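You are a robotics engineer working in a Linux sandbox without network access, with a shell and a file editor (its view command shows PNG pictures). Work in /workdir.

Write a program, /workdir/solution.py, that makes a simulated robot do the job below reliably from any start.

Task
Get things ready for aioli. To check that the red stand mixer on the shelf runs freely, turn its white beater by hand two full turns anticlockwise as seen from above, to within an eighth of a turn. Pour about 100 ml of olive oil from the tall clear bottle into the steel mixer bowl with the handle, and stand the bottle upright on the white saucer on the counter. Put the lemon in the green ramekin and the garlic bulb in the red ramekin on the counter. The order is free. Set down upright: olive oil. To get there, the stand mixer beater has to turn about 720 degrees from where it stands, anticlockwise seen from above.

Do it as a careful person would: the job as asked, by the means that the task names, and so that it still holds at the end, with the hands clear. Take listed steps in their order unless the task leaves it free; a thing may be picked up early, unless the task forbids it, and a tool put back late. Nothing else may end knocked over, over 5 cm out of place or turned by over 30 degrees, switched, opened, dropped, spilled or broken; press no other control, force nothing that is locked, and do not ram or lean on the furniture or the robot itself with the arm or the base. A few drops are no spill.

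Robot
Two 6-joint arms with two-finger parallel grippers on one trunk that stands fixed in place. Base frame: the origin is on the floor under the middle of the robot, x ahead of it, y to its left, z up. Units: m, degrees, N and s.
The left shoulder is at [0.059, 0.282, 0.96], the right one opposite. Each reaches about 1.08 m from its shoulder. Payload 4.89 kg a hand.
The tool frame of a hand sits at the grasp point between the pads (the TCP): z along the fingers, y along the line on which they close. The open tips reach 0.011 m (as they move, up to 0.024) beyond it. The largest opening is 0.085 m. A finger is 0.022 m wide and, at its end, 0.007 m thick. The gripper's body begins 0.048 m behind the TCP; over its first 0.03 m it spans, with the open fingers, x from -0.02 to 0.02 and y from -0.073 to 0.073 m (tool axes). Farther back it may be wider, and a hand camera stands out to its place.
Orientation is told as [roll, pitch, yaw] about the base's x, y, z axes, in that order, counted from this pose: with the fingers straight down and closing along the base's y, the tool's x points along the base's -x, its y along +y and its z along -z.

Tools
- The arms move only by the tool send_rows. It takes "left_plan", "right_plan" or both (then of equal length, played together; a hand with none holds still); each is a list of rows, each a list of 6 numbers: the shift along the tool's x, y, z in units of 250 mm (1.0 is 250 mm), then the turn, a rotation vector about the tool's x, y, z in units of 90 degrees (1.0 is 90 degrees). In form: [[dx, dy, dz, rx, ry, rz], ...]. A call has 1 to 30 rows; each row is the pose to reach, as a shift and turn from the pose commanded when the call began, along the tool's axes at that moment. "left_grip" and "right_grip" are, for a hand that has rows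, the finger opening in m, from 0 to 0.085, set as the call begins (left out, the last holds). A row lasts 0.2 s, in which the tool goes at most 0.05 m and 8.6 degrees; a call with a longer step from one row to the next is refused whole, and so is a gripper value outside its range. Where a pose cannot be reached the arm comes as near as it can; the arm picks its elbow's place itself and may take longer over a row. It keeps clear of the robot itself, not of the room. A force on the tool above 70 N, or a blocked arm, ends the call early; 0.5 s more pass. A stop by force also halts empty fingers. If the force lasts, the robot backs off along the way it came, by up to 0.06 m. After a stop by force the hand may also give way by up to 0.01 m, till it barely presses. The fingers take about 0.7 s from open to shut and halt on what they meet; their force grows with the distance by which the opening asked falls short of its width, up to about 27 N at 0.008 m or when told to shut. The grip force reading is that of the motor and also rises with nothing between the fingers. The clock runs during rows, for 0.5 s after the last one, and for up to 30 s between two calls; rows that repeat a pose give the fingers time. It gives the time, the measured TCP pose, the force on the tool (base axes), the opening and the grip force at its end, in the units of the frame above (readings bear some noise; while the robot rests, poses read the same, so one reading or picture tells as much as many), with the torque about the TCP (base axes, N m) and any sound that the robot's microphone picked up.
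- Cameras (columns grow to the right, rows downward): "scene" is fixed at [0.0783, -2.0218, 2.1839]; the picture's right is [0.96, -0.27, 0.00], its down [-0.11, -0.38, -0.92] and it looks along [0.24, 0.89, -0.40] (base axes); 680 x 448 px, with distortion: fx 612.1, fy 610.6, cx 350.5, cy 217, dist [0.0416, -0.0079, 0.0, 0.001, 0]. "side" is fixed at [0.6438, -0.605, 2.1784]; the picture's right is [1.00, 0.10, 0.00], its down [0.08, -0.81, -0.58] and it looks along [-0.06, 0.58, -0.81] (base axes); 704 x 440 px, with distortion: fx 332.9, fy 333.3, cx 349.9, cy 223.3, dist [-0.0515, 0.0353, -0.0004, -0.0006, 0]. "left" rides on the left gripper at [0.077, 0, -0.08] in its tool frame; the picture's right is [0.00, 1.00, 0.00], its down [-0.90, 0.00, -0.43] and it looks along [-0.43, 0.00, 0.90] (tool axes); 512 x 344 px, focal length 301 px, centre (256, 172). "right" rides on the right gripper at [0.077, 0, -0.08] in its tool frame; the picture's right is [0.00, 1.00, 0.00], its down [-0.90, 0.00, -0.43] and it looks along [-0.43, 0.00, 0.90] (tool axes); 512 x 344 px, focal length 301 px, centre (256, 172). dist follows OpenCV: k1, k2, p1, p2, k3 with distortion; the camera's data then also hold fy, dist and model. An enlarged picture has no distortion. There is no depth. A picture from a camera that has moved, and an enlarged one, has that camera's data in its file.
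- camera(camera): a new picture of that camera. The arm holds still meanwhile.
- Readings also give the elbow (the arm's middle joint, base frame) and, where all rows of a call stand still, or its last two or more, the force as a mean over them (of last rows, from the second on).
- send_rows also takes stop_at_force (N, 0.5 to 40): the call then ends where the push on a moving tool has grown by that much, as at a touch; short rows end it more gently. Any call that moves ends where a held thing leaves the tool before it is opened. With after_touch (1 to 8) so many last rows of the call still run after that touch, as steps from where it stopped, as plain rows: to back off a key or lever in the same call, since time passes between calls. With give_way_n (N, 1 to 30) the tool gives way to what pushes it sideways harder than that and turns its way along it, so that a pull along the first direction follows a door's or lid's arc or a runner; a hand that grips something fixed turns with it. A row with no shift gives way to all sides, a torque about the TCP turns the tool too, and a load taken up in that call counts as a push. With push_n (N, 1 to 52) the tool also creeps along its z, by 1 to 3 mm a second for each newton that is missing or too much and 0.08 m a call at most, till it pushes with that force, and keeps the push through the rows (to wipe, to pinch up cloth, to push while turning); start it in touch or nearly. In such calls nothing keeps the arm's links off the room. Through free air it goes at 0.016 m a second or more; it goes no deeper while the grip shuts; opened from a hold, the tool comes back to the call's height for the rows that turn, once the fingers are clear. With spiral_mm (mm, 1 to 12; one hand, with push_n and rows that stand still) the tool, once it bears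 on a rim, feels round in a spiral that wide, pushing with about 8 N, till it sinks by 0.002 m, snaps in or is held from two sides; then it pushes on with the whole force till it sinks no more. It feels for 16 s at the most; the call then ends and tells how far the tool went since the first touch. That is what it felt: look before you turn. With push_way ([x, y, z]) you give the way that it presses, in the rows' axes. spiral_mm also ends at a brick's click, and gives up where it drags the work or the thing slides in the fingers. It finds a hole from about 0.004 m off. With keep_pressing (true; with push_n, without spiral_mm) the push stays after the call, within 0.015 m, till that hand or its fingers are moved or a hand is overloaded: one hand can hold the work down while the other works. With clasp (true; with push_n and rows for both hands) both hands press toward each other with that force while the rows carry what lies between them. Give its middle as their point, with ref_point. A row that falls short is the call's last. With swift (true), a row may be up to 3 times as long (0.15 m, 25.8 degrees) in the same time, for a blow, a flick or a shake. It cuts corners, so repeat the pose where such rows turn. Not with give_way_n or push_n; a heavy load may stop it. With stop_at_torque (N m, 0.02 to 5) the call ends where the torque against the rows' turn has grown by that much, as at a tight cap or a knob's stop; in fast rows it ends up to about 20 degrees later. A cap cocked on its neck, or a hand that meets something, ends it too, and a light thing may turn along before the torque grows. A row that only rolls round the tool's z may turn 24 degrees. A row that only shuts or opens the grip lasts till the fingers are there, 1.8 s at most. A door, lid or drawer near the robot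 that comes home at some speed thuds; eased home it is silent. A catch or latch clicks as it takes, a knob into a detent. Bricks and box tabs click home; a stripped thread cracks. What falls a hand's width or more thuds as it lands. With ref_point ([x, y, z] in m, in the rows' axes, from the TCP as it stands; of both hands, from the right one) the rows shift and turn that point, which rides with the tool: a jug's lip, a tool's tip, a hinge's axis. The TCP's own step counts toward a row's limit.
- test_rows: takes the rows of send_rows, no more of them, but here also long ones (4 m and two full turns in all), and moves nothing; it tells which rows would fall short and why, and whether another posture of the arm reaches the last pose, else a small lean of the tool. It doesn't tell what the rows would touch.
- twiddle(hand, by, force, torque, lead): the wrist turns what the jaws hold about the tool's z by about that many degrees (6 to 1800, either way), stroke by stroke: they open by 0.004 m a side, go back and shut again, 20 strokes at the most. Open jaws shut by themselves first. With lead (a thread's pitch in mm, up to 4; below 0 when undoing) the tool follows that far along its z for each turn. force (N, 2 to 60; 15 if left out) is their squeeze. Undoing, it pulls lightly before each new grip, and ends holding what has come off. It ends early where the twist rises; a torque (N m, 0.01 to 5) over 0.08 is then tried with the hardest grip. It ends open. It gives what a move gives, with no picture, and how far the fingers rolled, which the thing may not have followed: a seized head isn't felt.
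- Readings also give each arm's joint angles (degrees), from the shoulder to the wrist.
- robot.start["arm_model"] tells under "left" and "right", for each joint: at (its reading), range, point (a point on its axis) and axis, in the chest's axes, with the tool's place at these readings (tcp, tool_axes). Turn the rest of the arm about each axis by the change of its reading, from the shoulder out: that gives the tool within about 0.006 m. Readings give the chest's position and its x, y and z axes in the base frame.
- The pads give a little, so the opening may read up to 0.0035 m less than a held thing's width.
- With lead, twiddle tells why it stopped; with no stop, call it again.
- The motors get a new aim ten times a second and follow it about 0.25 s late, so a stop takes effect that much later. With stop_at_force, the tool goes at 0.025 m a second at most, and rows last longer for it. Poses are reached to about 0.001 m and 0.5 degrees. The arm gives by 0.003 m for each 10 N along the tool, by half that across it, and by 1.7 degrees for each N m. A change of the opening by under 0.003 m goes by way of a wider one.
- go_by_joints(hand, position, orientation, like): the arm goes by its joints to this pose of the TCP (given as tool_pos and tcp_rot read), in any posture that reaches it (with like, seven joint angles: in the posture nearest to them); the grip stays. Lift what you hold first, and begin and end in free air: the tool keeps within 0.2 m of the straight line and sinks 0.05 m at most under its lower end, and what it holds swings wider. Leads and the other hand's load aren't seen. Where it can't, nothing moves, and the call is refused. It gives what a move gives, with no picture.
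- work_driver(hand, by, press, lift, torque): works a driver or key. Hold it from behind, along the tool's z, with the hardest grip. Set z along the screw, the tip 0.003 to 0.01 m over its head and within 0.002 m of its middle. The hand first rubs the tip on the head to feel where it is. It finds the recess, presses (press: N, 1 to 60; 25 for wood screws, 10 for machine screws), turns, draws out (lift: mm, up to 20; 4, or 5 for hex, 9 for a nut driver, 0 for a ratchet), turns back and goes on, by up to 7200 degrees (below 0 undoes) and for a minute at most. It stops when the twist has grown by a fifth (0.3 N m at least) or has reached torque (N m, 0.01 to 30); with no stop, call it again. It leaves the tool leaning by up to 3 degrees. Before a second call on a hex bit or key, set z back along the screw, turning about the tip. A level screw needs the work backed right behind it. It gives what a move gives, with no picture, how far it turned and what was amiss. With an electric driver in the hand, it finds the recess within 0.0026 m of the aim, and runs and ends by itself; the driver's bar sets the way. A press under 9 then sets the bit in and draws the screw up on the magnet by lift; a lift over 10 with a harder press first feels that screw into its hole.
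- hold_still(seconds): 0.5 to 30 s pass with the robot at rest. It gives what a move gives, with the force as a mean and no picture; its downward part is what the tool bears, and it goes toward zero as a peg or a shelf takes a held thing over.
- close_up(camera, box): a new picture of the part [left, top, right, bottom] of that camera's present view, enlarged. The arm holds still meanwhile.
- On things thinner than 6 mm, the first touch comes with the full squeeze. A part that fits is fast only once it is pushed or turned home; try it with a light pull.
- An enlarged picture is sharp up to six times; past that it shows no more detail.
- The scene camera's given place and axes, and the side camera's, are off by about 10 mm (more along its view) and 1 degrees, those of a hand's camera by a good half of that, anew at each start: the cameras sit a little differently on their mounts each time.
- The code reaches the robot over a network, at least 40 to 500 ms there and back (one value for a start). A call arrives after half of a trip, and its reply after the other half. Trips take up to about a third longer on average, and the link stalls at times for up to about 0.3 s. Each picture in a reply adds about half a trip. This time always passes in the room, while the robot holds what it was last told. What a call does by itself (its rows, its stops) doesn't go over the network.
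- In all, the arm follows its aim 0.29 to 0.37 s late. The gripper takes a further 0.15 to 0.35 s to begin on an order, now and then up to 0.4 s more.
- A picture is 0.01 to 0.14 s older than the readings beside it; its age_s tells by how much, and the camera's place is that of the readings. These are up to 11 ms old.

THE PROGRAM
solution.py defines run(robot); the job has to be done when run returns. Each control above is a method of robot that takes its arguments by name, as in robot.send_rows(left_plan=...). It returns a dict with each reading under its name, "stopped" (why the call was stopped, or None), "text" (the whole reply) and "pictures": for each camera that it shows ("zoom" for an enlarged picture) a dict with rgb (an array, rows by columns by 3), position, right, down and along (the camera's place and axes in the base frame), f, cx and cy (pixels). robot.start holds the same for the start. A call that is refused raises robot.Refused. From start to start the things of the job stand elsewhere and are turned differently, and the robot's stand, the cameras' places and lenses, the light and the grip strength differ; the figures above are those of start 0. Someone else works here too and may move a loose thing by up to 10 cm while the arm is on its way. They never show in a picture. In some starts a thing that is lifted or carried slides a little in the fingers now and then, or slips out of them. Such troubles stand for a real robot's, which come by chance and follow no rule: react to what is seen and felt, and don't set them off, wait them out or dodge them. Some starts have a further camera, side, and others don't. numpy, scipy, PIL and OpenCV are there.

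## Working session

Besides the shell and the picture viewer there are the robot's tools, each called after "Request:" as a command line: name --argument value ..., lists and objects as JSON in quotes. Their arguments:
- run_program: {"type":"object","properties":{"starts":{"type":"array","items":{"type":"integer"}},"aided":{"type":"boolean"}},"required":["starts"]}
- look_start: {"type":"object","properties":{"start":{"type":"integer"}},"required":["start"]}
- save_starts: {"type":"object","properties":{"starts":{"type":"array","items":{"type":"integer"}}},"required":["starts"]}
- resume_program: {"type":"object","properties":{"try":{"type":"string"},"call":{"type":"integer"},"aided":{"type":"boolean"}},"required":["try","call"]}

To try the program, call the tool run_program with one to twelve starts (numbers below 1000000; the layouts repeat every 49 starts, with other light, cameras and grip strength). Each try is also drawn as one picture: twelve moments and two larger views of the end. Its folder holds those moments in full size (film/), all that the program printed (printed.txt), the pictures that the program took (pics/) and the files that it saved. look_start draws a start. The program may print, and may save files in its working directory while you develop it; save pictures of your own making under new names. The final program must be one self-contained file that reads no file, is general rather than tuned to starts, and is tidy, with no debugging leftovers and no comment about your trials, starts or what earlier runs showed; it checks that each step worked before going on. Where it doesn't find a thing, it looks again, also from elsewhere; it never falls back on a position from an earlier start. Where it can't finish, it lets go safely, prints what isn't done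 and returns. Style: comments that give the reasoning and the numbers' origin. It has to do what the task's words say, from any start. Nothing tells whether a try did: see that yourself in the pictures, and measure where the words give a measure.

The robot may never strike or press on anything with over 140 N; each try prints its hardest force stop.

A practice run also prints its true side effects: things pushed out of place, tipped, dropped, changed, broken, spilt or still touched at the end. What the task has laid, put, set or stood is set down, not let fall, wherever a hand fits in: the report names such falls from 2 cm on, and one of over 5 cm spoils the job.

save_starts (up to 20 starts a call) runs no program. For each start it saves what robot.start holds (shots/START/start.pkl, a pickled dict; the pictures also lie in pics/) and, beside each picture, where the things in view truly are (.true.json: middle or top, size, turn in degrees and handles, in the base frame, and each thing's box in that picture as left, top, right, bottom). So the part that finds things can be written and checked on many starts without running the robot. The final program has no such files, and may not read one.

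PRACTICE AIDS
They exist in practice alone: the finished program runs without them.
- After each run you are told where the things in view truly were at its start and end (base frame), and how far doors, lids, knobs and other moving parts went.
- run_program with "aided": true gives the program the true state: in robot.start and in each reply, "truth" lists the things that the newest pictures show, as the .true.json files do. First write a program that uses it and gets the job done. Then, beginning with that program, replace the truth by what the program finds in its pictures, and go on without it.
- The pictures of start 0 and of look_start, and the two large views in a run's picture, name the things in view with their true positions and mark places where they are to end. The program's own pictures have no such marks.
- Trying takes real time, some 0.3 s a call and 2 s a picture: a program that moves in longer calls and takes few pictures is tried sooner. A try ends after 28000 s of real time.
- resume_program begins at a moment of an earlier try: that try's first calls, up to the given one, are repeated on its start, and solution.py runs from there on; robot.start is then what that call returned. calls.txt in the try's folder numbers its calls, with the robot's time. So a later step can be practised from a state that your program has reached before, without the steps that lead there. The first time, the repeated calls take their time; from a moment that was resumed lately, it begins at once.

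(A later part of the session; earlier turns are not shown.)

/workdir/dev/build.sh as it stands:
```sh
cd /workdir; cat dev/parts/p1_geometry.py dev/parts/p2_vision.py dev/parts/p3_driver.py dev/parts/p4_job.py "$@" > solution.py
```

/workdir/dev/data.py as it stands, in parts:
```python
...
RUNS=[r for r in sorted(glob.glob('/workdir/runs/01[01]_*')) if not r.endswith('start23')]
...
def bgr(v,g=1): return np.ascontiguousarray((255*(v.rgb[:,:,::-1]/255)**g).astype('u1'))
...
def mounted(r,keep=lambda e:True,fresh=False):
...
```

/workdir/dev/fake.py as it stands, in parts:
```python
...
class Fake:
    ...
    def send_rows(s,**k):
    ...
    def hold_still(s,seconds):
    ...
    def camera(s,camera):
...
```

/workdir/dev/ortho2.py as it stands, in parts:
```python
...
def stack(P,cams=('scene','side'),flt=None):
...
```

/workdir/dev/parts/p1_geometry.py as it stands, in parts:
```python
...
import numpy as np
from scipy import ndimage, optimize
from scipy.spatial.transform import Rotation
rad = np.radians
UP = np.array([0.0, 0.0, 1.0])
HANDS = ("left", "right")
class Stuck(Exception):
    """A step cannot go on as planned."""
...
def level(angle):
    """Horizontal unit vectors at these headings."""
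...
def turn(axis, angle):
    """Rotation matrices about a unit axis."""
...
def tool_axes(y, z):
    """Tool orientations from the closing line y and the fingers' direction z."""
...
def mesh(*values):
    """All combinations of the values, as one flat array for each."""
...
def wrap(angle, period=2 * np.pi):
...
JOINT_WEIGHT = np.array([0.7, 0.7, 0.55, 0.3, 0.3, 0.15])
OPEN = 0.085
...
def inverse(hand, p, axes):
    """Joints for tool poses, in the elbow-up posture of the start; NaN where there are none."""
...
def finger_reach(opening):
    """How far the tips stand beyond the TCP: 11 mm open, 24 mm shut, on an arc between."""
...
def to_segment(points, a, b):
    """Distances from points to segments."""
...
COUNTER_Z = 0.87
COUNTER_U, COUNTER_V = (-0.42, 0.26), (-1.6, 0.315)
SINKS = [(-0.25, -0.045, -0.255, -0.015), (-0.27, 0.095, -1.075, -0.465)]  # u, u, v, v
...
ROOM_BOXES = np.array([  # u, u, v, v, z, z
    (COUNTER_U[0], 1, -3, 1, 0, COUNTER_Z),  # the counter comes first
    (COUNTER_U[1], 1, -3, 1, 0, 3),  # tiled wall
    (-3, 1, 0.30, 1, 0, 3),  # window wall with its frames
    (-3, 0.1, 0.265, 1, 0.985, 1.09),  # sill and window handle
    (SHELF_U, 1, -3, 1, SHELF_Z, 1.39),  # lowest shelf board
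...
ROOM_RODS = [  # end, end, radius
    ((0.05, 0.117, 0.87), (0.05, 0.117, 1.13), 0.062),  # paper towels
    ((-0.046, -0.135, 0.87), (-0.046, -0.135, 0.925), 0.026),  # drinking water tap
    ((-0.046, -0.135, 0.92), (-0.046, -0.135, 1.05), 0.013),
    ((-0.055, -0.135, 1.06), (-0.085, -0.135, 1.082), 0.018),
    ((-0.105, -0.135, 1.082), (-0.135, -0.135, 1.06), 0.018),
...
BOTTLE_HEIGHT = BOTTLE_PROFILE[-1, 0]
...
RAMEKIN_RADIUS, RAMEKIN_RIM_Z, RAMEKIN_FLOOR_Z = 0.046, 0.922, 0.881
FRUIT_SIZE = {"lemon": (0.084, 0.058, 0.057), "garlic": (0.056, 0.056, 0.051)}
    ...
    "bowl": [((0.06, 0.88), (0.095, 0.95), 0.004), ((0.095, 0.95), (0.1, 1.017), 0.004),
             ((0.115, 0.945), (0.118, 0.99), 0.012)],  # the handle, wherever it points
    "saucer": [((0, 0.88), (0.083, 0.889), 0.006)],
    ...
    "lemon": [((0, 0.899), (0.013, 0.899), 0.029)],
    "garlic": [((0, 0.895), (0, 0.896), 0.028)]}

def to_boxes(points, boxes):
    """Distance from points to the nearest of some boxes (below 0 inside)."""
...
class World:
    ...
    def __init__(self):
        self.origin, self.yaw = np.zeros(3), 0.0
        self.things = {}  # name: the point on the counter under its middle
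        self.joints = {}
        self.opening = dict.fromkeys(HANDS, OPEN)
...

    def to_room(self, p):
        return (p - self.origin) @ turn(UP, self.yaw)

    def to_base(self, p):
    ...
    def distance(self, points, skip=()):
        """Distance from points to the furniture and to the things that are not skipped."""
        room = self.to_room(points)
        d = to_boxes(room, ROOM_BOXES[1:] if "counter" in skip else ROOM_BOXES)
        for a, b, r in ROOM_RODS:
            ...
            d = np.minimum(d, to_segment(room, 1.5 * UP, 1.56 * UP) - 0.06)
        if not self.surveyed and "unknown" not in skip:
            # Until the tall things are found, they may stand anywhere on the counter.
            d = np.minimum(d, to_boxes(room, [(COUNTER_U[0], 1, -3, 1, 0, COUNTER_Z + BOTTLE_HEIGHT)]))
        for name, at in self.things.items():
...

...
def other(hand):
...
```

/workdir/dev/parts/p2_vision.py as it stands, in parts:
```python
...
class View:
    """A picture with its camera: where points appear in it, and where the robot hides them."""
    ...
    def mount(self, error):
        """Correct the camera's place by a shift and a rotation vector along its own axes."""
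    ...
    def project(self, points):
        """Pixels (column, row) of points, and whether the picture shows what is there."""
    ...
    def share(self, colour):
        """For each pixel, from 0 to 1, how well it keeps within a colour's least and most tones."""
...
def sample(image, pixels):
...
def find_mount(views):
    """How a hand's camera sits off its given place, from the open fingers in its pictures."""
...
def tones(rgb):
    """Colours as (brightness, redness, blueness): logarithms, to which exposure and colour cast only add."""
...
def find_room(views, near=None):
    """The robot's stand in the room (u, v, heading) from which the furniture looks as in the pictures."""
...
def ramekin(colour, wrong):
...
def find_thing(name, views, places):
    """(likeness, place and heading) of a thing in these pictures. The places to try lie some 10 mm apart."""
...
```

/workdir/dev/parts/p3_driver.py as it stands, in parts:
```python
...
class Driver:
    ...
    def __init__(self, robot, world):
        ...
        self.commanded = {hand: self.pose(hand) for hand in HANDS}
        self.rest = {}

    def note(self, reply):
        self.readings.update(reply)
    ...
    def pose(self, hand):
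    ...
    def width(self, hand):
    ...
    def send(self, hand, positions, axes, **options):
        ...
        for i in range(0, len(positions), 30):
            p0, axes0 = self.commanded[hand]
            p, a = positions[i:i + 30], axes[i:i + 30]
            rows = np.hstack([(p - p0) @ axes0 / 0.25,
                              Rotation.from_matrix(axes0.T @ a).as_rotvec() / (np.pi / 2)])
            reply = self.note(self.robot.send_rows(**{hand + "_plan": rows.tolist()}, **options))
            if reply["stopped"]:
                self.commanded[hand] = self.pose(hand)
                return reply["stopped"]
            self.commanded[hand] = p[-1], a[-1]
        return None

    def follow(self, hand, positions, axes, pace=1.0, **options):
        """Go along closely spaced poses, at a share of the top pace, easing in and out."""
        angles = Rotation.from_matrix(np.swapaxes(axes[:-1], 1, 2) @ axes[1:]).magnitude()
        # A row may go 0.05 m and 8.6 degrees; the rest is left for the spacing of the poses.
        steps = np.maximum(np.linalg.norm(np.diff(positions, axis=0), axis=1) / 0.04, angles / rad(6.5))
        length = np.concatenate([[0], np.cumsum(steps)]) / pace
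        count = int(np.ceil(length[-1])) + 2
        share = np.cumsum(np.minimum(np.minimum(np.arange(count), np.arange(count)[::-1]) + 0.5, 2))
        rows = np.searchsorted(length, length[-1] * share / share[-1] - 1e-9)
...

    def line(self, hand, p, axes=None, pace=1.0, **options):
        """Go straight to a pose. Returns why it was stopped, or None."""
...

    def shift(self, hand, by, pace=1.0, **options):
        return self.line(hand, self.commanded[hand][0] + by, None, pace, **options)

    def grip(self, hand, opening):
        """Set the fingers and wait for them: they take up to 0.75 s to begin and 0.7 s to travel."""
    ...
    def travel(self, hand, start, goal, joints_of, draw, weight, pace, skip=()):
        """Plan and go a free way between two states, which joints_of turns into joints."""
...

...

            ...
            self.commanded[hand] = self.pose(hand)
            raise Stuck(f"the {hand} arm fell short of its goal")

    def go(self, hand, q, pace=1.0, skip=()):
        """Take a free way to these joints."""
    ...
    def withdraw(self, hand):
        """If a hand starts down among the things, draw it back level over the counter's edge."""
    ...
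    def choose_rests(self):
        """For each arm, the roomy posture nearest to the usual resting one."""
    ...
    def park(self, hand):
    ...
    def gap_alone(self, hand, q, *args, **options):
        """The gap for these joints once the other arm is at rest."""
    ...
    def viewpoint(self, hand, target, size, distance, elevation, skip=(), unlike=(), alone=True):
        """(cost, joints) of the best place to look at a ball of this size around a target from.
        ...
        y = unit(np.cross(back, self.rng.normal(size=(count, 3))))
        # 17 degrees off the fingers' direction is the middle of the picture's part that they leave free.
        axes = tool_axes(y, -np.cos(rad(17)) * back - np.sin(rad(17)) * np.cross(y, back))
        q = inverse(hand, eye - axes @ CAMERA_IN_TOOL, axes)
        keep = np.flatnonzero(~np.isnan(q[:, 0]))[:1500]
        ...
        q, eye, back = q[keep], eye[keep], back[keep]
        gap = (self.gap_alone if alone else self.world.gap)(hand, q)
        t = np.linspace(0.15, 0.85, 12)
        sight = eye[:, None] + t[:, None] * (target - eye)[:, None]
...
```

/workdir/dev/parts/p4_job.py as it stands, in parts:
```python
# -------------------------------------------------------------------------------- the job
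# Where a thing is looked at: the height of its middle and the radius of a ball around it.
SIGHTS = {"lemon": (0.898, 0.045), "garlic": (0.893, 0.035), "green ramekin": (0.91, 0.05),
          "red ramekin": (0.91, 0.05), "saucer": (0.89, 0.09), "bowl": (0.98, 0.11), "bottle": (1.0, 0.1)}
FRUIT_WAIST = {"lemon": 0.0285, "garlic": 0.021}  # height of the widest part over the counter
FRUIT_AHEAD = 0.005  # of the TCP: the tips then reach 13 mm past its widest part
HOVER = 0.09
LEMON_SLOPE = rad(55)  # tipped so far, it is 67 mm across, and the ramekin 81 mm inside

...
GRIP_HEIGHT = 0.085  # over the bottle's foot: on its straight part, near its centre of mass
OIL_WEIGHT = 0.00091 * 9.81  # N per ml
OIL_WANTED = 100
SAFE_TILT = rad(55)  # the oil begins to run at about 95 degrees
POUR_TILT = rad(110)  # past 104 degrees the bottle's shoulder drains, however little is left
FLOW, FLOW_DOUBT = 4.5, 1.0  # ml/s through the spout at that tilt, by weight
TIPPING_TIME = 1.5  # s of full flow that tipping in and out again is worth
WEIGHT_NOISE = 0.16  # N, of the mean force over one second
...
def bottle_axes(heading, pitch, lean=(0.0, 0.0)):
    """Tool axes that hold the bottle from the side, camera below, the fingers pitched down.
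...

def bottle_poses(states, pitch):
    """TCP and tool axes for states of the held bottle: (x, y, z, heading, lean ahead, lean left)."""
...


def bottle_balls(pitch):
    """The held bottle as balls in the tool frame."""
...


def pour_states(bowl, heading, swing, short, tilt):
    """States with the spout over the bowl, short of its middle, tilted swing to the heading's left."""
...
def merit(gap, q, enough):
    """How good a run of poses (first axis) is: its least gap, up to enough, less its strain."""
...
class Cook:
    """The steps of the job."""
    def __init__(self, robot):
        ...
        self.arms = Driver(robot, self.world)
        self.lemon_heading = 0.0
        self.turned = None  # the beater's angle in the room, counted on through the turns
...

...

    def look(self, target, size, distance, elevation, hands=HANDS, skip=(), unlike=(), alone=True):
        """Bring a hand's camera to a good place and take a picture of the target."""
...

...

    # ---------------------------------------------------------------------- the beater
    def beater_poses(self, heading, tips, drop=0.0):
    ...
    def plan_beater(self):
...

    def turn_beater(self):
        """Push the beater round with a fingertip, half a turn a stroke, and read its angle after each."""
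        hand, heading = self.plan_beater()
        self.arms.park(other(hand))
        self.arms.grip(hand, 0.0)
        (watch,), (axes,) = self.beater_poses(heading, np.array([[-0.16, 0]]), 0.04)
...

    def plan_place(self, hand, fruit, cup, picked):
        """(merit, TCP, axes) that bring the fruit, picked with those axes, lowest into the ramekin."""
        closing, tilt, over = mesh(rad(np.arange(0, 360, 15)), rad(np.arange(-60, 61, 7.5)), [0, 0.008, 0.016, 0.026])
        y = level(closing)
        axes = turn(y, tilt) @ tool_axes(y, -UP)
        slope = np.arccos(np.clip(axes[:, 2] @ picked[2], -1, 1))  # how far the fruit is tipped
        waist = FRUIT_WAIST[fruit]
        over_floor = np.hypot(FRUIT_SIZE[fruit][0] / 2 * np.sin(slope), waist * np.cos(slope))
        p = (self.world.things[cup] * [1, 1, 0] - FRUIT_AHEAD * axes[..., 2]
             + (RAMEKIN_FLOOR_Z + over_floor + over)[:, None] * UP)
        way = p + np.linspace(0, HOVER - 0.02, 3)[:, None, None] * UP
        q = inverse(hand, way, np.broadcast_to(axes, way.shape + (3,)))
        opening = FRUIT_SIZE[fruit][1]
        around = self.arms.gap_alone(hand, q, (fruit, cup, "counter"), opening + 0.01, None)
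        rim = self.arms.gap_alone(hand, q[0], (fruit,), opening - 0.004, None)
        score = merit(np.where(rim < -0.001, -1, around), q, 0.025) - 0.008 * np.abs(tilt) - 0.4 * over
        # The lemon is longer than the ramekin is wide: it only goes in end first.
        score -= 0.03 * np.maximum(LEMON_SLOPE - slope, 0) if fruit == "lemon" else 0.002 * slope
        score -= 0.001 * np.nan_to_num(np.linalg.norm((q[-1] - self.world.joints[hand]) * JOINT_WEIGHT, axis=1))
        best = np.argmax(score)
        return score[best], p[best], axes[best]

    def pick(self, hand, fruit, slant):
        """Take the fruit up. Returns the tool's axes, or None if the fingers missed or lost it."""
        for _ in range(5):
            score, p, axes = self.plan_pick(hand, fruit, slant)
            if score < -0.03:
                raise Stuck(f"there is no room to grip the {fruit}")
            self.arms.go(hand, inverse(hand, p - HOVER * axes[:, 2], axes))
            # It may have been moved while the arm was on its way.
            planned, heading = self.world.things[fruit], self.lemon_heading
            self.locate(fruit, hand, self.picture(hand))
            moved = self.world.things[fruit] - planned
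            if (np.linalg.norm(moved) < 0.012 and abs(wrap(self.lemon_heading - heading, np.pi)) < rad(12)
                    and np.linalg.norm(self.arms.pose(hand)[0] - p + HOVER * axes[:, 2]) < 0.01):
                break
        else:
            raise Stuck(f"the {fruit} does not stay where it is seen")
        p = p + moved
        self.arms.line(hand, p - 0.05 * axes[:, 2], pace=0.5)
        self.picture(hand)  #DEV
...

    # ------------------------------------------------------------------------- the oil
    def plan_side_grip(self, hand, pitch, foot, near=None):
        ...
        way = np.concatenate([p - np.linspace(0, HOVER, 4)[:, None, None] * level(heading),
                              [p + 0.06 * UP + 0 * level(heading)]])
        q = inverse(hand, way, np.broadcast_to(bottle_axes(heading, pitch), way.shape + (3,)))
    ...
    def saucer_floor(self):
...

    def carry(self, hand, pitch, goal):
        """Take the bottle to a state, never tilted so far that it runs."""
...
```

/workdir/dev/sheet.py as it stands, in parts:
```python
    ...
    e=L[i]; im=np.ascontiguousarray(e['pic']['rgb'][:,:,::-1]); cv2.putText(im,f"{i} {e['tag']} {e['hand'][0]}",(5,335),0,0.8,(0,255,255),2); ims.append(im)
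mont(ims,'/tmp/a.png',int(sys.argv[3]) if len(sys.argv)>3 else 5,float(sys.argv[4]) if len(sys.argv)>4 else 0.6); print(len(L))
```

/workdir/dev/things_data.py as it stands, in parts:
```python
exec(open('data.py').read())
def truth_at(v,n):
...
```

```bash
cd /workdir/dev; python3 - <<'E'
def sub(f,pairs):
    s=open(f).read()
    for a,b in pairs:
        if isinstance(a,tuple):
            i=s.index(a[0]); j=s.index(a[1],i) if a[1] else len(s); s=s[:i]+b+s[j:]
        else:
            assert s.count(a)==1,(s.count(a),a); s=s.replace(a,b)
    open(f,'w').write(s)
import inspect
open('edit.py','w').write('''def sub(f,pairs):
    s=open(f).read()
    for a,b in pairs:
        if isinstance(a,tuple):
            i=s.index(a[0]); j=s.index(a[1],i) if a[1] else len(s); s=s[:i]+b+s[j:]
        else:
            assert s.count(a)==1,(s.count(a),a); s=s.replace(a,b)
    open(f,'w').write(s)
''')
sub('parts/p1_geometry.py',[
("from scipy import ndimage, optimize","from scipy import ndimage"),
("((0.115, 0.945), (0.118, 0.99), 0.012)]","((0.12, 0.945), (0.125, 0.99), 0.012)]"),
("        self.origin, self.yaw = np.zeros(3), 0.0\n","        self.origin, self.yaw = np.zeros(3), 0.0\n        self.doubt = 0.03  # how far off the room's place is while it rests on the first pictures\n"),
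(('''        d = to_boxes(room, ROOM_BOXES[1:] if''','''        if not self.surveyed and'''),
'''        d = to_boxes(room, ROOM_BOXES[1:])
        for a, b, r in ROOM_RODS + ([] if "beater" in skip else [(1.5 * UP, 1.56 * UP, 0.06)]):
            d = np.minimum(d, to_segment(room, np.array(a), np.array(b)) - r)
        d -= self.doubt
        if "counter" not in skip:
            d = np.minimum(d, to_boxes(room, ROOM_BOXES[:1]))
'''),
("[(COUNTER_U[0], 1, -3, 1, 0, COUNTER_Z + BOTTLE_HEIGHT)]","[(COUNTER_U[0] - self.doubt, 1, -3, 1, 0, COUNTER_Z + BOTTLE_HEIGHT)]"),
("COUNTER_U, COUNTER_V = (-0.42, 0.26), (-1.6, 0.315)","COUNTER_U = (-0.42, 0.26)"),
("    def to_room(self, p):",'''    def stand_at(self, stand):
        """Take the robot to stand at (u, v) in the room, with that heading."""
        self.yaw = -stand[2]
        self.origin = -turn(UP, self.yaw) @ (stand * [1, 1, 0])

    def to_room(self, p):'''),
('"garlic": [((0, 0.895), (0, 0.896), 0.028)]','"garlic": [((0, 0.888), (0, 0.894), 0.028)]'),
])
sub('parts/p3_driver.py',[
("        self.rest = {}\n","        self.rest = {}\n        world.opening = {hand: min(self.width(hand), OPEN) for hand in HANDS}\n"),
(('''            reply = self.note(self.robot.send_rows(''','''    def follow('''),'''            try:
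                reply = self.note(self.robot.send_rows(**{hand + "_plan": rows.tolist()}, **options))
            except self.robot.Refused as refusal:
                raise Stuck(f"a move was refused: {refusal}") from refusal
            self.commanded[hand] = p[-1], a[-1]
            reached, reached_axes = self.pose(hand)
            # The bottle's weight bends the arm by 2 mm and half a degree; more is a changed command.
            if (reply["stopped"] or np.linalg.norm(reached - p[-1]) > 0.005
                    or Rotation.from_matrix(a[-1].T @ reached_axes).magnitude() > rad(2)):
                self.commanded[hand] = reached, reached_axes
            if reply["stopped"]:
                return reply["stopped"]
        return None

'''),
('''easing in and out."""
''','''easing in and out."""
        p0, axes0 = self.commanded[hand]
        t = np.linspace(0, 1, 400)[:, None]  # straight to the first of them
        swing = Rotation.from_matrix(axes0.T @ axes[0]).as_rotvec()
        positions = np.vstack([p0 + t * (positions[0] - p0), positions])
        axes = np.vstack([axes0 @ Rotation.from_rotvec(t * swing).as_matrix(), axes])
'''),
(('''        p0, axes0 = self.commanded[hand]
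        swing = Rotation.from_matrix(axes0.T @ (axes0 if''','''    def shift('''),'''        return self.follow(hand, p[None], (self.commanded[hand][1] if axes is None else axes)[None], pace, **options)

'''),
('''            self.commanded[hand] = self.pose(hand)
            raise Stuck(f"the {hand} arm fell''','''            raise Stuck(f"the {hand} arm fell'''),
("skip=(), unlike=(), alone=True):","skip=(), unlike=()):"),
('''        # 17 degrees off the fingers' direction is the middle of the picture's part that they leave free.
        axes = tool_axes(y, -np.cos(rad(17)) * back - np.sin(rad(17)) * np.cross(y, back))
''','''        # The angle from the fingers' direction to the middle of what they, or a fruit, leave free of the picture.
        aim = rad(17 if self.world.load[hand] is None else 8)
        axes = tool_axes(y, -np.cos(aim) * back - np.sin(aim) * np.cross(y, back))
'''),
("        gap = (self.gap_alone if alone else self.world.gap)(hand, q)\n","        alone = self.world.load[other(hand)] is None  # else the other arm stays where it is\n        gap = (self.gap_alone if alone else self.world.gap)(hand, q)\n"),
])
sub('parts/p4_job.py',[
(('# Where a thing is looked at','FRUIT_WAIST'),'''# For each thing: the height of its middle, the radius of a ball around it, and the likeness from which
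# on it counts as found (between that of a clear view and that of the best look-alike in the kitchen).
SIGHTS = {"saucer": (0.89, 0.09, 0.55), "lemon": (0.898, 0.045, 0.5), "green ramekin": (0.91, 0.05, 0.5),
          "red ramekin": (0.91, 0.05, 0.5), "bowl": (0.98, 0.11, 0.55), "garlic": (0.893, 0.035, 0.66),
          "bottle": (1.0, 0.1, 0.62)}
MOVED = 0.12  # someone may move a thing by 0.1 m
UNMOVED = 0.012  # two looks at a thing agree better than this
'''),
('FRUIT_WAIST = {"lemon": 0.0285, "garlic": 0.021}  # height of the widest part over the counter','FRUIT_WAIST = {"lemon": 0.0285, "garlic": 0.021}  # height over the counter at which the pads meet it'),
("FLOW, FLOW_DOUBT = 4.5, 1.0","FLOW, FLOW_DOUBT = 3.8, 0.6"),
("def bottle_balls(pitch):",'''def bottle_state(p, axes, pitch):
    """The state of the held bottle for a TCP and tool axes."""
    whole = axes @ bottle_axes(0.0, pitch).T
    heading = np.arctan2(whole[1, 0] - whole[0, 1], whole[0, 0] + whole[1, 1])
    x, y, _ = Rotation.from_matrix(turn(UP, -heading) @ whole).as_rotvec()
    return np.array([*p, heading, y, -x])


def bottle_balls(pitch):'''),
(("        self.lemon_heading = 0.0","    # ---------------------------------------------------------------------- the beater"),'''        self.finger_views = {hand: [] for hand in HANDS}
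        self.lemon_heading = 0.0
        self.turned = None  # the beater's angle in the room, counted on through the turns
        self.beater_goal = None
        self.held = None  # (hand, name, TCP, tool axes) of the last grip, until it lets go
        self.pitch = 0.0  # of the fingers on the bottle
        self.weighings, self.flow, self.run_time = [], FLOW, 0.0

    # ------------------------------------------------------------------------- looking
    def picture(self, hand, reply=None):
        """A hand camera's view. The first ones with open fingers also tell how the camera is mounted."""
        view = View((reply or self.robot.camera(camera=hand))["pictures"][hand], self.world, hand)
        views = self.finger_views[hand]
        if len(views) < 6 and self.arms.width(hand) > OPEN - 0.001:
            views.append(view)
            if len(views) % 2 == 0:
                self.world.mounts[hand] = find_mount(views)
                for earlier in views:
                    earlier.mount(self.world.mounts[hand])
        return view

    def look(self, target, size, distance, elevation, hands, skip=(), unlike=()):
        """Bring a hand's camera to a good place and take a picture of the target; None if there is no such place."""
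        options = {hand: self.arms.viewpoint(hand, target, size, distance, elevation, skip, unlike) for hand in hands}
        hand = min(options, key=lambda h: options[h][0])
        if not np.isfinite(options[hand][0]):
            return None
        if self.world.load[other(hand)] is None:
            self.arms.park(other(hand))
        self.arms.go(hand, options[hand][1])
        return self.picture(hand)

    def look_at(self, name, hands, earlier=(), wider=0.0):
        height, size, _ = SIGHTS[name]
        target, unlike = self.world.things[name] * [1, 1, 0] + height * UP, [view.eye for view in earlier]
        # The fingers leave some 17 degrees free around the aim, which sets the least distance.
        nearest = min(max(0.22, 3.6 * (size + wider)), 0.5)
        elevation = (20, 60) if name == "bottle" else (45, 90)
        return (self.look(target, size, (nearest, nearest + 0.14), elevation, hands, (name,), unlike)
                or self.look(target, size, (nearest, 0.8), (15, 90), hands, (name,), unlike))

    def counter(self, step):
        """A grid of places on the part of the counter that an arm may reach."""
        u, v = np.meshgrid(np.arange(-0.4, 0.25, step), np.arange(-1.05, 0.29, step))
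        return self.world.to_base(np.stack([u, v, 0 * u + COUNTER_Z], -1))

    def survey(self, hands, views=()):
        """Add pictures to these until every part of the counter is in two of them."""
        views, cells = list(views), self.counter(0.04) + 0.03 * UP
        untried = np.ones(cells.shape[:2])
        for _ in range(9):
            count = sum((view.project(cells)[1] & (np.linalg.norm(cells - view.eye, axis=-1) < 0.8) for view in views),
                        np.zeros(untried.shape, int))
            lacking = ndimage.gaussian_filter(np.choose(np.minimum(count, 2), [1.0, 0.3, 0.0]), 2.5, mode="constant")
            best = np.unravel_index(np.argmax(lacking * untried), untried.shape)
            if lacking[best] < 0.17:
                break
            untried[np.linalg.norm(cells - cells[best], axis=-1) < 0.1] = 0
            view = self.look(cells[best], 0.1, (0.42, 0.6), (50, 90), hands)
            views += [view] if view else []
        return views

    def search(self, name, views, places):
        """(likeness, place and heading) of a thing, among the places that nothing else takes up."""
        places = places.reshape(-1, 3)
        vacant = self.world.distance(places + 0.02 * UP, (name, "counter", "unknown")) > 0.008
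        return find_thing(name, views, places[vacant]) if views and vacant.any() else (-1.0, np.append(places[0], 0))

    def record(self, name, at):
        self.world.things[name] = at[:3]
        if name == "lemon":
            self.lemon_heading = at[3]

    def recognise(self, name, views, within=np.inf):
        """Whether these pictures show the thing within so far of its last place; if so, note the new one."""
        last = self.world.things[name]
        near, at = find_thing(name, views, around(last, 0.01))
        # Most likely it has stayed, so a poorer likeness will do there.
        near += 0.12 * (np.linalg.norm(at[:3] - last) < UNMOVED)
        best, at = max((near, at), self.search(name, views, around(last, MOVED)), key=lambda found: found[0])
        found = best > SIGHTS[name][2] and np.linalg.norm(at[:3] - last) < within
        if found:
            self.record(name, at)
        return found

    def locate(self, name, *hands):
        """Look for a thing where it was, then from farther off and other sides, then all over the counter."""
        views = []
        needed = 2 if name == "bottle" else 1  # one picture leaves the distance of clear glass in doubt
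        for attempt in range(needed + 2 if name in self.world.things else 0):
            view = self.look_at(name, hands, views, MOVED * (attempt >= needed))
            views += [view] if view else []
            if view and len(views) >= needed and self.recognise(name, views[-2:]):
                return
        likeness, at = self.search(name, self.survey(hands), self.counter(0.01))
        self.record(name, at)
        if likeness < SIGHTS[name][2]:
            views = [view for view in [self.look_at(name, hands)] if view]
            if not (views and self.recognise(name, views)):
                del self.world.things[name]
                raise Stuck(f"the {name} is nowhere to be seen on the counter")

    def approach(self, name, hand, go):
        """Call go, which plans and goes to a pose close to a thing, until a picture from there shows the thing in place.

        Returns the planned TCP and axes, the TCP shifted by what that last picture corrects.
        """
        trusted = False
        for _ in range(6):
            planned, heading = self.world.things[name], self.lemon_heading
            p, axes = go()
            if self.recognise(name, [self.picture(hand)], UNMOVED) or trusted:
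                if abs(wrap(self.lemon_heading - heading, np.pi)) < rad(15):
                    return p + self.world.things[name] - planned, axes
            else:
                # Either it has been moved, or the hand or its load hides it from here.
                self.locate(name, hand)
                trusted = np.linalg.norm(self.world.things[name] - planned) < UNMOVED
        raise Stuck(f"the {name} does not stay where it is seen")

    def find_all(self):
        """Find the room, and then the things on the counter."""
        start = self.robot.start
        fixed = [View(picture, self.world) for camera, picture in start["pictures"].items() if camera not in HANDS]
        views = [self.picture(hand, start) for hand in HANDS]
        stand = find_room(fixed + views)
        self.world.stand_at(stand)
        for hand in HANDS:
            self.arms.withdraw(hand)
        self.arms.choose_rests()
        views = self.survey(HANDS, views)
        self.world.stand_at(find_room(fixed + views, stand))
        self.world.doubt = 0.0
        self.arms.choose_rests()
        doubtful = []
        for name in SIGHTS:
            likeness, at = self.search(name, views, self.counter(0.01))
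            self.record(name, at)
            # The arms come down among the tall things only once a look of its own has shown each.
            if likeness < SIGHTS[name][2] or name in ("bottle", "bowl"):
                doubtful.append(name)
        for name in doubtful:
            try:
                self.locate(name, *HANDS)
            except Stuck as trouble:
                print(trouble)
        self.world.surveyed = {"bottle", "bowl"} <= set(self.world.things)

'''),
('''    def turn_beater(self):''','''    def find_beater(self, hand):
        """Set the room's origin under the beater's axis, from two pictures taken from different sides."""
        views = []
        for _ in range(5):
            view = self.look(self.world.origin + 1.51 * UP, 0.06, (0.26, 0.36), (-10, 15), (hand,), ("beater",),
                             [view.eye for view in views])
            views += [view] if view else []
            if len(views) >= 2:
                likeness, at = find_thing("beater", views[-2:], around(self.world.origin, 0.05))
                if likeness > 0.55:
                    self.world.origin = at[:3]
                    return
        raise Stuck("the beater is not to be seen")

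    def read_beater(self, hand):
        """The heading of the beater's frame in the room, up to half turns."""
        for _ in range(3):
            likeness, at = find_thing("beater", [self.picture(hand)], self.world.origin[None])
            if likeness > 0.5:
                return at[3] - self.world.yaw
        raise Stuck("the beater's angle cannot be read")

    def turn_beater(self):'''),
('''        hand, heading = self.plan_beater()
        self.arms.park(other(hand))
''','''        self.find_beater(self.plan_beater()[0])
        hand, heading = self.plan_beater()
        self.arms.park(other(hand))
'''),
(("    def plan_place(","    # ------------------------------------------------------------------------- the oil"),'''    def plan_place(self, hand, fruit, cup, picked):
        """(merit, TCP, axes) that bring the fruit, picked with those axes, lowest into the ramekin."""
        closing, tilt = mesh(rad(np.arange(0, 360, 15)), rad(np.arange(-60, 61, 7.5)))
        y = level(closing)
        axes = turn(y, tilt) @ tool_axes(y, -UP)
        slope = np.arccos(np.clip(axes[:, 2] @ picked[2], -1, 1))  # how far the fruit is tipped
        # Beside the fruit there is no room in the ramekin for the fingers to open: they would jam
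        # in it and lift it. So their lowest corner stays just over its rim.
        corner = finger_reach(FRUIT_SIZE[fruit][1]) * np.cos(tilt) + 0.011 * np.abs(np.sin(tilt))
        p = (self.world.things[cup] - FRUIT_AHEAD * axes[..., 2]) * [1, 1, 0] + (RAMEKIN_RIM_Z + 0.001 + corner)[:, None] * UP
        way = p + np.linspace(0, OVER_CUP, 3)[:, None, None] * UP
        q = inverse(hand, way, np.broadcast_to(axes, way.shape + (3,)))
        around = self.arms.gap_alone(hand, q, (fruit, cup, "counter"), OPEN, None)
        rim = self.arms.gap_alone(hand, q[0], (fruit,), OPEN, None)
        score = merit(np.where(rim < 0, -1, around), q, 0.025) - 0.01 * np.abs(tilt)
        # The lemon is longer than the ramekin is wide: it only goes in end first.
        score -= 0.03 * np.maximum(LEMON_SLOPE - slope, 0) if fruit == "lemon" else 0.002 * slope
        # With the camera's side of the hand turned up, the fruit hides the ramekin below it.
        score -= 0.004 * np.maximum(axes[:, 2, 0], 0)
        score -= 0.001 * np.nan_to_num(np.linalg.norm((q[-1] - self.world.joints[hand]) * JOINT_WEIGHT, axis=1))
        best = np.argmax(score)
        return score[best], p[best], axes[best]

    def holds(self, hand, name):
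        """Whether the fingers stand as far apart as that thing is wide."""
        return (0.059 if name == "bottle" else 0.035) < self.arms.width(hand) < 0.074

    def take(self, hand, name, p, load):
        """Go the last centimetres to a thing and shut the fingers. Whether they hold it."""
        axes, before = self.arms.commanded[hand][1], self.arms.commanded[hand][0]
        if not self.arms.line(hand, p, stop_at_force=2.5 if name == "bottle" else 5):
            self.arms.grip(hand, 0.0)
        if not self.holds(hand, name):
            self.arms.grip(hand, OPEN)
            self.arms.line(hand, before, pace=0.3)
            return False
        self.held, self.world.load[hand] = (hand, name, p, axes), load
        del self.world.things[name]
        return True

    def release(self, hand, at):
        """Open the fingers, and note where the thing is left."""
        self.arms.grip(hand, OPEN)
        self.world.things[self.held[1]] = at
        self.held, self.world.load[hand] = None, None

    def check_hold(self):
        if not self.holds(*self.held[:2]):
            raise Stuck(f"the {self.held[1]} has slipped in the fingers")

    def pick(self, hand, fruit, slant):
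        def hover():
            score, p, axes = self.plan_pick(hand, fruit, slant)
            if score < -0.03:
                raise Stuck(f"there is no room to grip the {fruit}")
            self.arms.go(hand, inverse(hand, p - HOVER * axes[:, 2], axes))
            return p, axes

        p, axes = self.approach(fruit, hand, hover)
        self.arms.line(hand, p - 0.06 * axes[:, 2], pace=0.5)
        if not self.take(hand, fruit, p, np.array([(0, 0, FRUIT_AHEAD, FRUIT_SIZE[fruit][0] / 2)])):
            raise Stuck(f"the fingers have missed the {fruit}")
        self.arms.shift(hand, HOVER * UP, pace=0.4)
        self.check_hold()

    def place(self, hand, fruit, cup):
        """Lower the fruit into the ramekin as far as the fingers go, and let go."""
        def hover():
            score, p, axes = self.plan_place(hand, fruit, cup, self.held[3])
            if score < -0.06:
                raise Stuck(f"the {cup} is out of reach")
            self.arms.go(hand, inverse(hand, p + OVER_CUP * UP, axes), pace=0.6)
            self.check_hold()
            return p, axes

        p, _ = self.approach(cup, hand, hover)
        self.arms.line(hand, p + 0.04 * UP, pace=0.4)
        if self.arms.line(hand, p, stop_at_force=3) and self.arms.pose(hand)[0][2] > p[2] + 0.012:
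            self.arms.line(hand, p + OVER_CUP * UP, pace=0.4)
            raise Stuck(f"the {fruit} has met the rim of the {cup}")
        self.release(hand, self.world.things[cup] + (RAMEKIN_FLOOR_Z - COUNTER_Z) * UP)
        self.arms.line(hand, p + OVER_CUP * UP, pace=0.4)

    def lies_in(self, fruit, cup, hand):
        """Whether a picture from above shows the fruit's colour in the middle of the ramekin."""
        views = []
        for _ in range(3):
            view = self.look(self.world.things[cup] + 0.04 * UP, 0.05, (0.2, 0.36), (50, 90), (hand,), (cup, fruit),
                             [view.eye for view in views]) or self.look_at(cup, (hand,), views)
            if view:
                views.append(view)
                self.recognise(cup, [view], 0.03)
                pixels, _ = view.project(around(self.world.things[cup] + 0.045 * UP, 0.02))
                if sample(view.share(IN_CUP[fruit]), pixels).mean() > 0.35:
                    return True
        return False

    def put_in(self, fruit, cup):
        def worth(option):
            score, _, axes = self.plan_pick(option[0], fruit, option[1])
            return score + self.plan_place(option[0], fruit, cup, axes)[0]

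        for name in {fruit, cup} - set(self.world.things):
            self.locate(name, *HANDS)
        slants = [-LEMON_SLOPE / 2, LEMON_SLOPE / 2] if fruit == "lemon" else [0.0]
        hand, slant = max(((h, s) for h in HANDS for s in slants), key=worth)
        self.locate(cup, hand)
        self.locate(fruit, hand)
        hand, slant = max(((h, s) for h in HANDS for s in slants), key=worth)
        self.arms.park(other(hand))
        self.pick(hand, fruit, slant)
        self.place(hand, fruit, cup)
        if not self.lies_in(fruit, cup, hand):
            self.world.things[fruit] = self.world.things[cup]
            raise Stuck(f"the {fruit} is not to be seen in the {cup}")
        return f"the {fruit} is in the {cup}"

'''),
("HOVER = 0.09\n","HOVER, OVER_CUP = 0.09, 0.06  # how far from a grip, and from letting go, the last picture is taken\nIN_CUP = {\"lemon\": YELLOW, \"garlic\": WHITE}\n"),
(("    def carry(",None),'''    def carry(self, hand, goal):
        """Take the bottle to a state, never tilted so far that it runs."""
        start = bottle_state(*self.arms.commanded[hand], self.pitch)
        goal = np.concatenate([goal[:3], [start[3] + wrap(goal[3] - start[3])], goal[4:]])
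        # On the way it may lean by up to 35 degrees, which takes the wrist round its straight position.
        low = np.append(np.minimum(start, goal)[:4] - [0.25, 0.25, 0, 1], rad([-25, -25]))
        high = np.append(np.maximum(start, goal)[:4] + [0.25, 0.25, 0.2, 1], rad([25, 25]))
        self.arms.travel(hand, start, goal, lambda states: inverse(hand, *bottle_poses(states, self.pitch)),
                         lambda: self.arms.rng.uniform(low, high), np.array([1, 1, 1, 0.3, 0.3, 0.3]), 0.5)
        self.check_hold()

    def heading(self, hand):
        return bottle_state(*self.arms.commanded[hand], self.pitch)[3]

    def stays(self, name, hand):
        """Whether a thing is still in its place. The bottle fills this hand's picture, so the other looks."""
        planned = self.world.things[name]
        self.locate(name, other(hand))
        self.arms.park(other(hand))
        return np.linalg.norm(self.world.things[name] - planned) < UNMOVED

    def weigh(self, hand, seconds, running=False):
        """Add a weighing of the bottle to the record, and work out the flow from all of them."""
        weight = -self.arms.note(self.robot.hold_still(seconds=seconds))[hand + "_mean force"][2]
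        self.check_hold()
        # The oil that should be poured weighs 0.9 N, the whole bottle some 6 N.
        if weight < (self.weighings[0][1] - 2.5 if self.weighings else 3):
            raise Stuck("the bottle rests on something")
        self.weighings.append((self.run_time + running * seconds / 2, weight, seconds))
        times, weights, lengths = np.array(self.weighings).T
        # Least squares for weight = full weight - flow * time run, with the usual flow as one more row.
        trust = np.append(np.sqrt(lengths) / WEIGHT_NOISE, 1 / FLOW_DOUBT)
        rows = np.vstack([np.column_stack([np.ones_like(times), -OIL_WEIGHT * times]), [0, 1]])
        self.flow = np.linalg.lstsq(rows * trust[:, None], np.append(weights, FLOW) * trust, rcond=None)[0][1]

    def poured(self):
        return self.flow * self.run_time

    def take_bottle(self, hand):
        def hover():
            foot = self.world.things["bottle"]
            score, heading = self.plan_side_grip(hand, self.pitch, foot)
            if score < -0.005:
                raise Stuck("there is no room to grip the bottle")
            p, axes = side_grip(foot, heading), bottle_axes(heading, self.pitch)
            self.arms.go(hand, inverse(hand, p - HOVER * level(heading), axes))
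            return p, axes

        p, _ = self.approach("bottle", hand, hover)
        self.arms.line(hand, p - 0.06 * level(self.heading(hand)), pace=0.4)
        if not self.take(hand, "bottle", p, bottle_balls(self.pitch)):
            raise Stuck("the fingers do not get round the bottle")
        # It is weighed just clear of the counter: half a minute brings the noise down to 3 ml.
        self.arms.shift(hand, 0.025 * UP, pace=0.2)
        self.check_hold()
        self.weigh(hand, 2 if self.weighings else 30)
        self.arms.line(hand, p + LIFT * UP, pace=0.3)
        self.check_hold()

    def pour(self, hand):
        """Pour by weight: four fifths at first, then what a long weighing finds missing."""
        for _ in range(4):
            score, heading, swing, short = self.plan_pour(hand, self.pitch, self.heading(hand))
            if score < -0.015:
                raise Stuck("the bowl is out of reach")
            self.carry(hand, pour_states(self.world.things["bowl"], heading, swing, short, SAFE_TILT))
            if self.stays("bowl", hand):
                break
        else:
            raise Stuck("the bowl does not stay where it is seen")

        def tip(end):
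            start = np.linalg.norm(bottle_state(*self.arms.commanded[hand], self.pitch)[4:])
            states = pour_states(self.world.things["bowl"], heading, swing, short, np.linspace(start, end, 200))
            return self.arms.follow(hand, *bottle_poses(states, self.pitch), 0.6)

        for aim, settle in ((0.8 * OIL_WANTED, 30), (OIL_WANTED, 15), (OIL_WANTED, 15)):
            if self.poured() > aim - 6:
                continue
            try:
                if tip(POUR_TILT):
                    raise Stuck("the bottle has met something over the bowl")
                before, began = self.run_time + TIPPING_TIME, self.arms.readings["clock"]
                while True:
                    self.run_time = before + self.arms.readings["clock"] - began
                    left = aim / max(self.flow, 1.0) - self.run_time
                    if left < 0.5:
                        break
                    self.weigh(hand, min(left, 5), running=True)
            finally:
                tip(SAFE_TILT)
            self.weigh(hand, settle)

    def stand_bottle(self, hand):
        """Lower the bottle onto the saucer until it bears, let go and back out."""
        for _ in range(4):
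            foot = self.saucer_floor()
            score, heading = self.plan_side_grip(hand, self.pitch, foot, self.heading(hand))
            if score < -0.005:
                raise Stuck("the saucer is out of reach")
            self.carry(hand, np.array([*(side_grip(foot, heading) + LIFT * UP), heading, 0, 0]))
            if self.stays("saucer", hand):
                break
        else:
            raise Stuck("the saucer does not stay where it is seen")
        if not self.arms.line(hand, side_grip(foot, heading) - 0.03 * UP, stop_at_force=4):
            raise Stuck("the bottle does not touch the saucer")
        self.release(hand, foot)
        self.arms.shift(hand, -HOVER * level(heading), pace=0.3)

    def oil(self):
        def worst(option):
            score, heading = self.plan_side_grip(*option, self.world.things["bottle"])
            return min(score, self.plan_pour(*option, heading)[0],
                       self.plan_side_grip(*option, self.saucer_floor(), heading)[0]) - 0.02 * option[1]

        for name in ("saucer", "bowl", "bottle"):
            self.locate(name, *HANDS)
        if self.poured() < OIL_WANTED - 10 or not self.on_saucer():
            hand, self.pitch = max(((h, p) for h in HANDS for p in rad([22, 29])), key=worst)
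            self.arms.park(other(hand))
            self.take_bottle(hand)
            if self.poured() < OIL_WANTED - 10:
                self.pour(hand)
            self.stand_bottle(hand)
            self.locate("bottle", *HANDS)
        if not self.on_saucer():
            raise Stuck("the bottle does not stand on the saucer")
        if abs(self.poured() - OIL_WANTED) > 20:
            raise Stuck(f"{self.poured():.0f} ml of oil are in the bowl")
        return f"{self.poured():.0f} ml of oil are in the bowl, and the bottle stands on the saucer"

    def on_saucer(self):
        """Whether the bottle's foot lies within the saucer's flat middle."""
        return np.linalg.norm((self.world.things["bottle"] - self.world.things["saucer"])[:2]) < 0.025

    # -------------------------------------------------------------------- after trouble
    def let_go(self):
        """Set down what a hand still has, where it came from if the hold is good, and open both hands."""
        if self.held:
            hand, name, p, axes = self.held
            if self.holds(hand, name) and np.linalg.norm((self.arms.pose(hand)[0] - p)[:2]) > 0.01:
                if name == "bottle":
                    self.carry(hand, bottle_state(p + LIFT * UP, axes, self.pitch))
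                else:
                    self.arms.go(hand, inverse(hand, p + HOVER * UP, axes), pace=0.6)
            here, axes = self.arms.commanded[hand]
            if self.arms.width(hand) > 0.008:
                self.arms.line(hand, np.append(here[:2], p[2] - 0.003), stop_at_force=3)
            self.release(hand, np.append(here[:2], COUNTER_Z))
            self.arms.shift(hand, -HOVER * (level(self.heading(hand)) if name == "bottle" else axes[:, 2]), pace=0.3)
        for hand in HANDS:
            if self.arms.width(hand) < OPEN - 0.001:
                self.arms.park(hand)
                self.arms.grip(hand, OPEN)


def run(robot):
    cook = Cook(robot)
    steps = {"turn the beater": cook.turn_beater,
             "put the lemon in the green ramekin": lambda: cook.put_in("lemon", "green ramekin"),
             "put the garlic in the red ramekin": lambda: cook.put_in("garlic", "red ramekin"),
             "pour the oil and stand the bottle on the saucer": cook.oil}
    try:
        cook.find_all()
        for task in list(steps) * 4:  # a step that fails is tried again after the others
            if task in steps:
                try:
                    print("Done:", steps[task]())
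                    del steps[task]
                except Stuck as trouble:
                    print(f"Trouble while trying to {task}: {trouble}")
                    cook.let_go()
        for hand in HANDS:
            cook.arms.park(hand)
    except Stuck as trouble:
        print("Cannot go on:", trouble)
    for task in steps:
        print("Not done:", task)
'''),
("def bottle_poses(states, pitch):",'''def side_grip(foot, heading):
    """The TCP on a standing bottle: a little short of its axis, so that the palm stays clear of the glass."""
    return foot + GRIP_HEIGHT * UP - 0.003 * level(heading)


def bottle_poses(states, pitch):'''),
("OIL_WEIGHT = ","LIFT = 0.07  # before and after carrying: its foot clears the saucer even if it has slid down by 0.04 m\nOIL_WEIGHT = "),
("[p + 0.06 * UP + 0 * level(heading)]","[p + LIFT * UP + 0 * level(heading)]"),
])
E
python3 - <<'E'
exec(open('/workdir/dev/things_data.py').read().replace("open('data.py')","open('/workdir/dev/data.py')"))
ims=[]
for r,W,V,st,T0 in all_runs(lambda e:e['tag'].startswith('check'),RUNS[3:]):
    for v in V:
        if v.tag.startswith('check'):
            f=v.tag[6:]; cup='green ramekin' if f=='lemon' else 'red ramekin'; c=truth_at(v,cup)[0,:3]
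            px,ok=v.project(around(c+0.045*UP,0.02)); t=tones(sample(v.rgb,px))
            print(r[-7:],f,sample(v.share(YELLOW if f=='lemon' else WHITE),px).mean().round(2),*np.percentile(t,[20,50,80],axis=0).T.round(2),round(find_thing(cup,[v],c[None])[0],2))
            m=px.mean(0).astype(int)+100; ims.append(cv2.copyMakeBorder(bgr(v),100,100,100,100,0)[m[1]-75:m[1]+75,m[0]-75:m[0]+75])
mont(ims,'/tmp/a.png',8,1.2)
E
```

```text
start11 lemon 0.87 [4.91 5.19 5.31] [0.2  0.22 0.23] [-3.06 -2.48 -1.18] 0.65
start11 garlic 0.58 [3.92 4.5  4.9 ] [0.1  0.11 0.24] [-0.34 -0.16 -0.11] 0.71
_start2 lemon 0.79 [4.71 4.95 5.18] [0.19 0.2  0.21] [-2.36 -1.82 -1.39] 0.5
_start2 garlic 0.77 [4.77 5.01 5.28] [0.06 0.08 0.19] [-0.43 -0.22 -0.12] 0.87
_start3 lemon 0.88 [4.79 4.95 4.99] [0.23 0.24 0.25] [-2.71 -2.03 -1.32] 0.57
_start3 garlic 0.83 [4.75 5.08 5.27] [0.09 0.1  0.13] [-0.24 -0.22 -0.14] 0.89
_start4 lemon 0.58 [4.9  5.31 5.45] [0.15 0.19 0.21] [-1.73 -1.22 -0.71] 0.66
_start4 garlic 0.54 [4.4  4.55 5.02] [0.09 0.14 0.23] [-0.5  -0.23 -0.14] 0.8
start44 lemon 0.95 [4.85 4.93 5.01] [0.21 0.23 0.25] [-2.72 -2.1  -1.53] 0.54
start44 garlic 0.71 [4.35 4.95 5.26] [0.08 0.1  0.2 ] [-0.28 -0.22 -0.2 ] 0.8
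start58 lemon 0.89 [4.98 5.2  5.29] [0.24 0.25 0.26] [-2.66 -2.02 -1.43] 0.61
start58 garlic 0.43 [4.43 4.76 4.98] [0.14 0.16 0.3 ] [-0.48 -0.24 -0.17] 0.85
_start7 lemon 0.75 [4.65 4.88 5.05] [0.19 0.2  0.22] [-2.64 -1.99 -1.06] 0.68
_start7 garlic 0.61 [4.52 4.73 5.28] [0.06 0.08 0.19] [-0.35 -0.19 -0.1 ] 0.84
_start8 lemon 0.8 [4.77 4.96 5.07] [0.14 0.16 0.19] [-2.19 -1.69 -1.1 ] 0.67
_start8 garlic 0.93 [4.75 4.96 5.2 ] [0.02 0.04 0.05] [-0.21 -0.11 -0.05] 0.81
```

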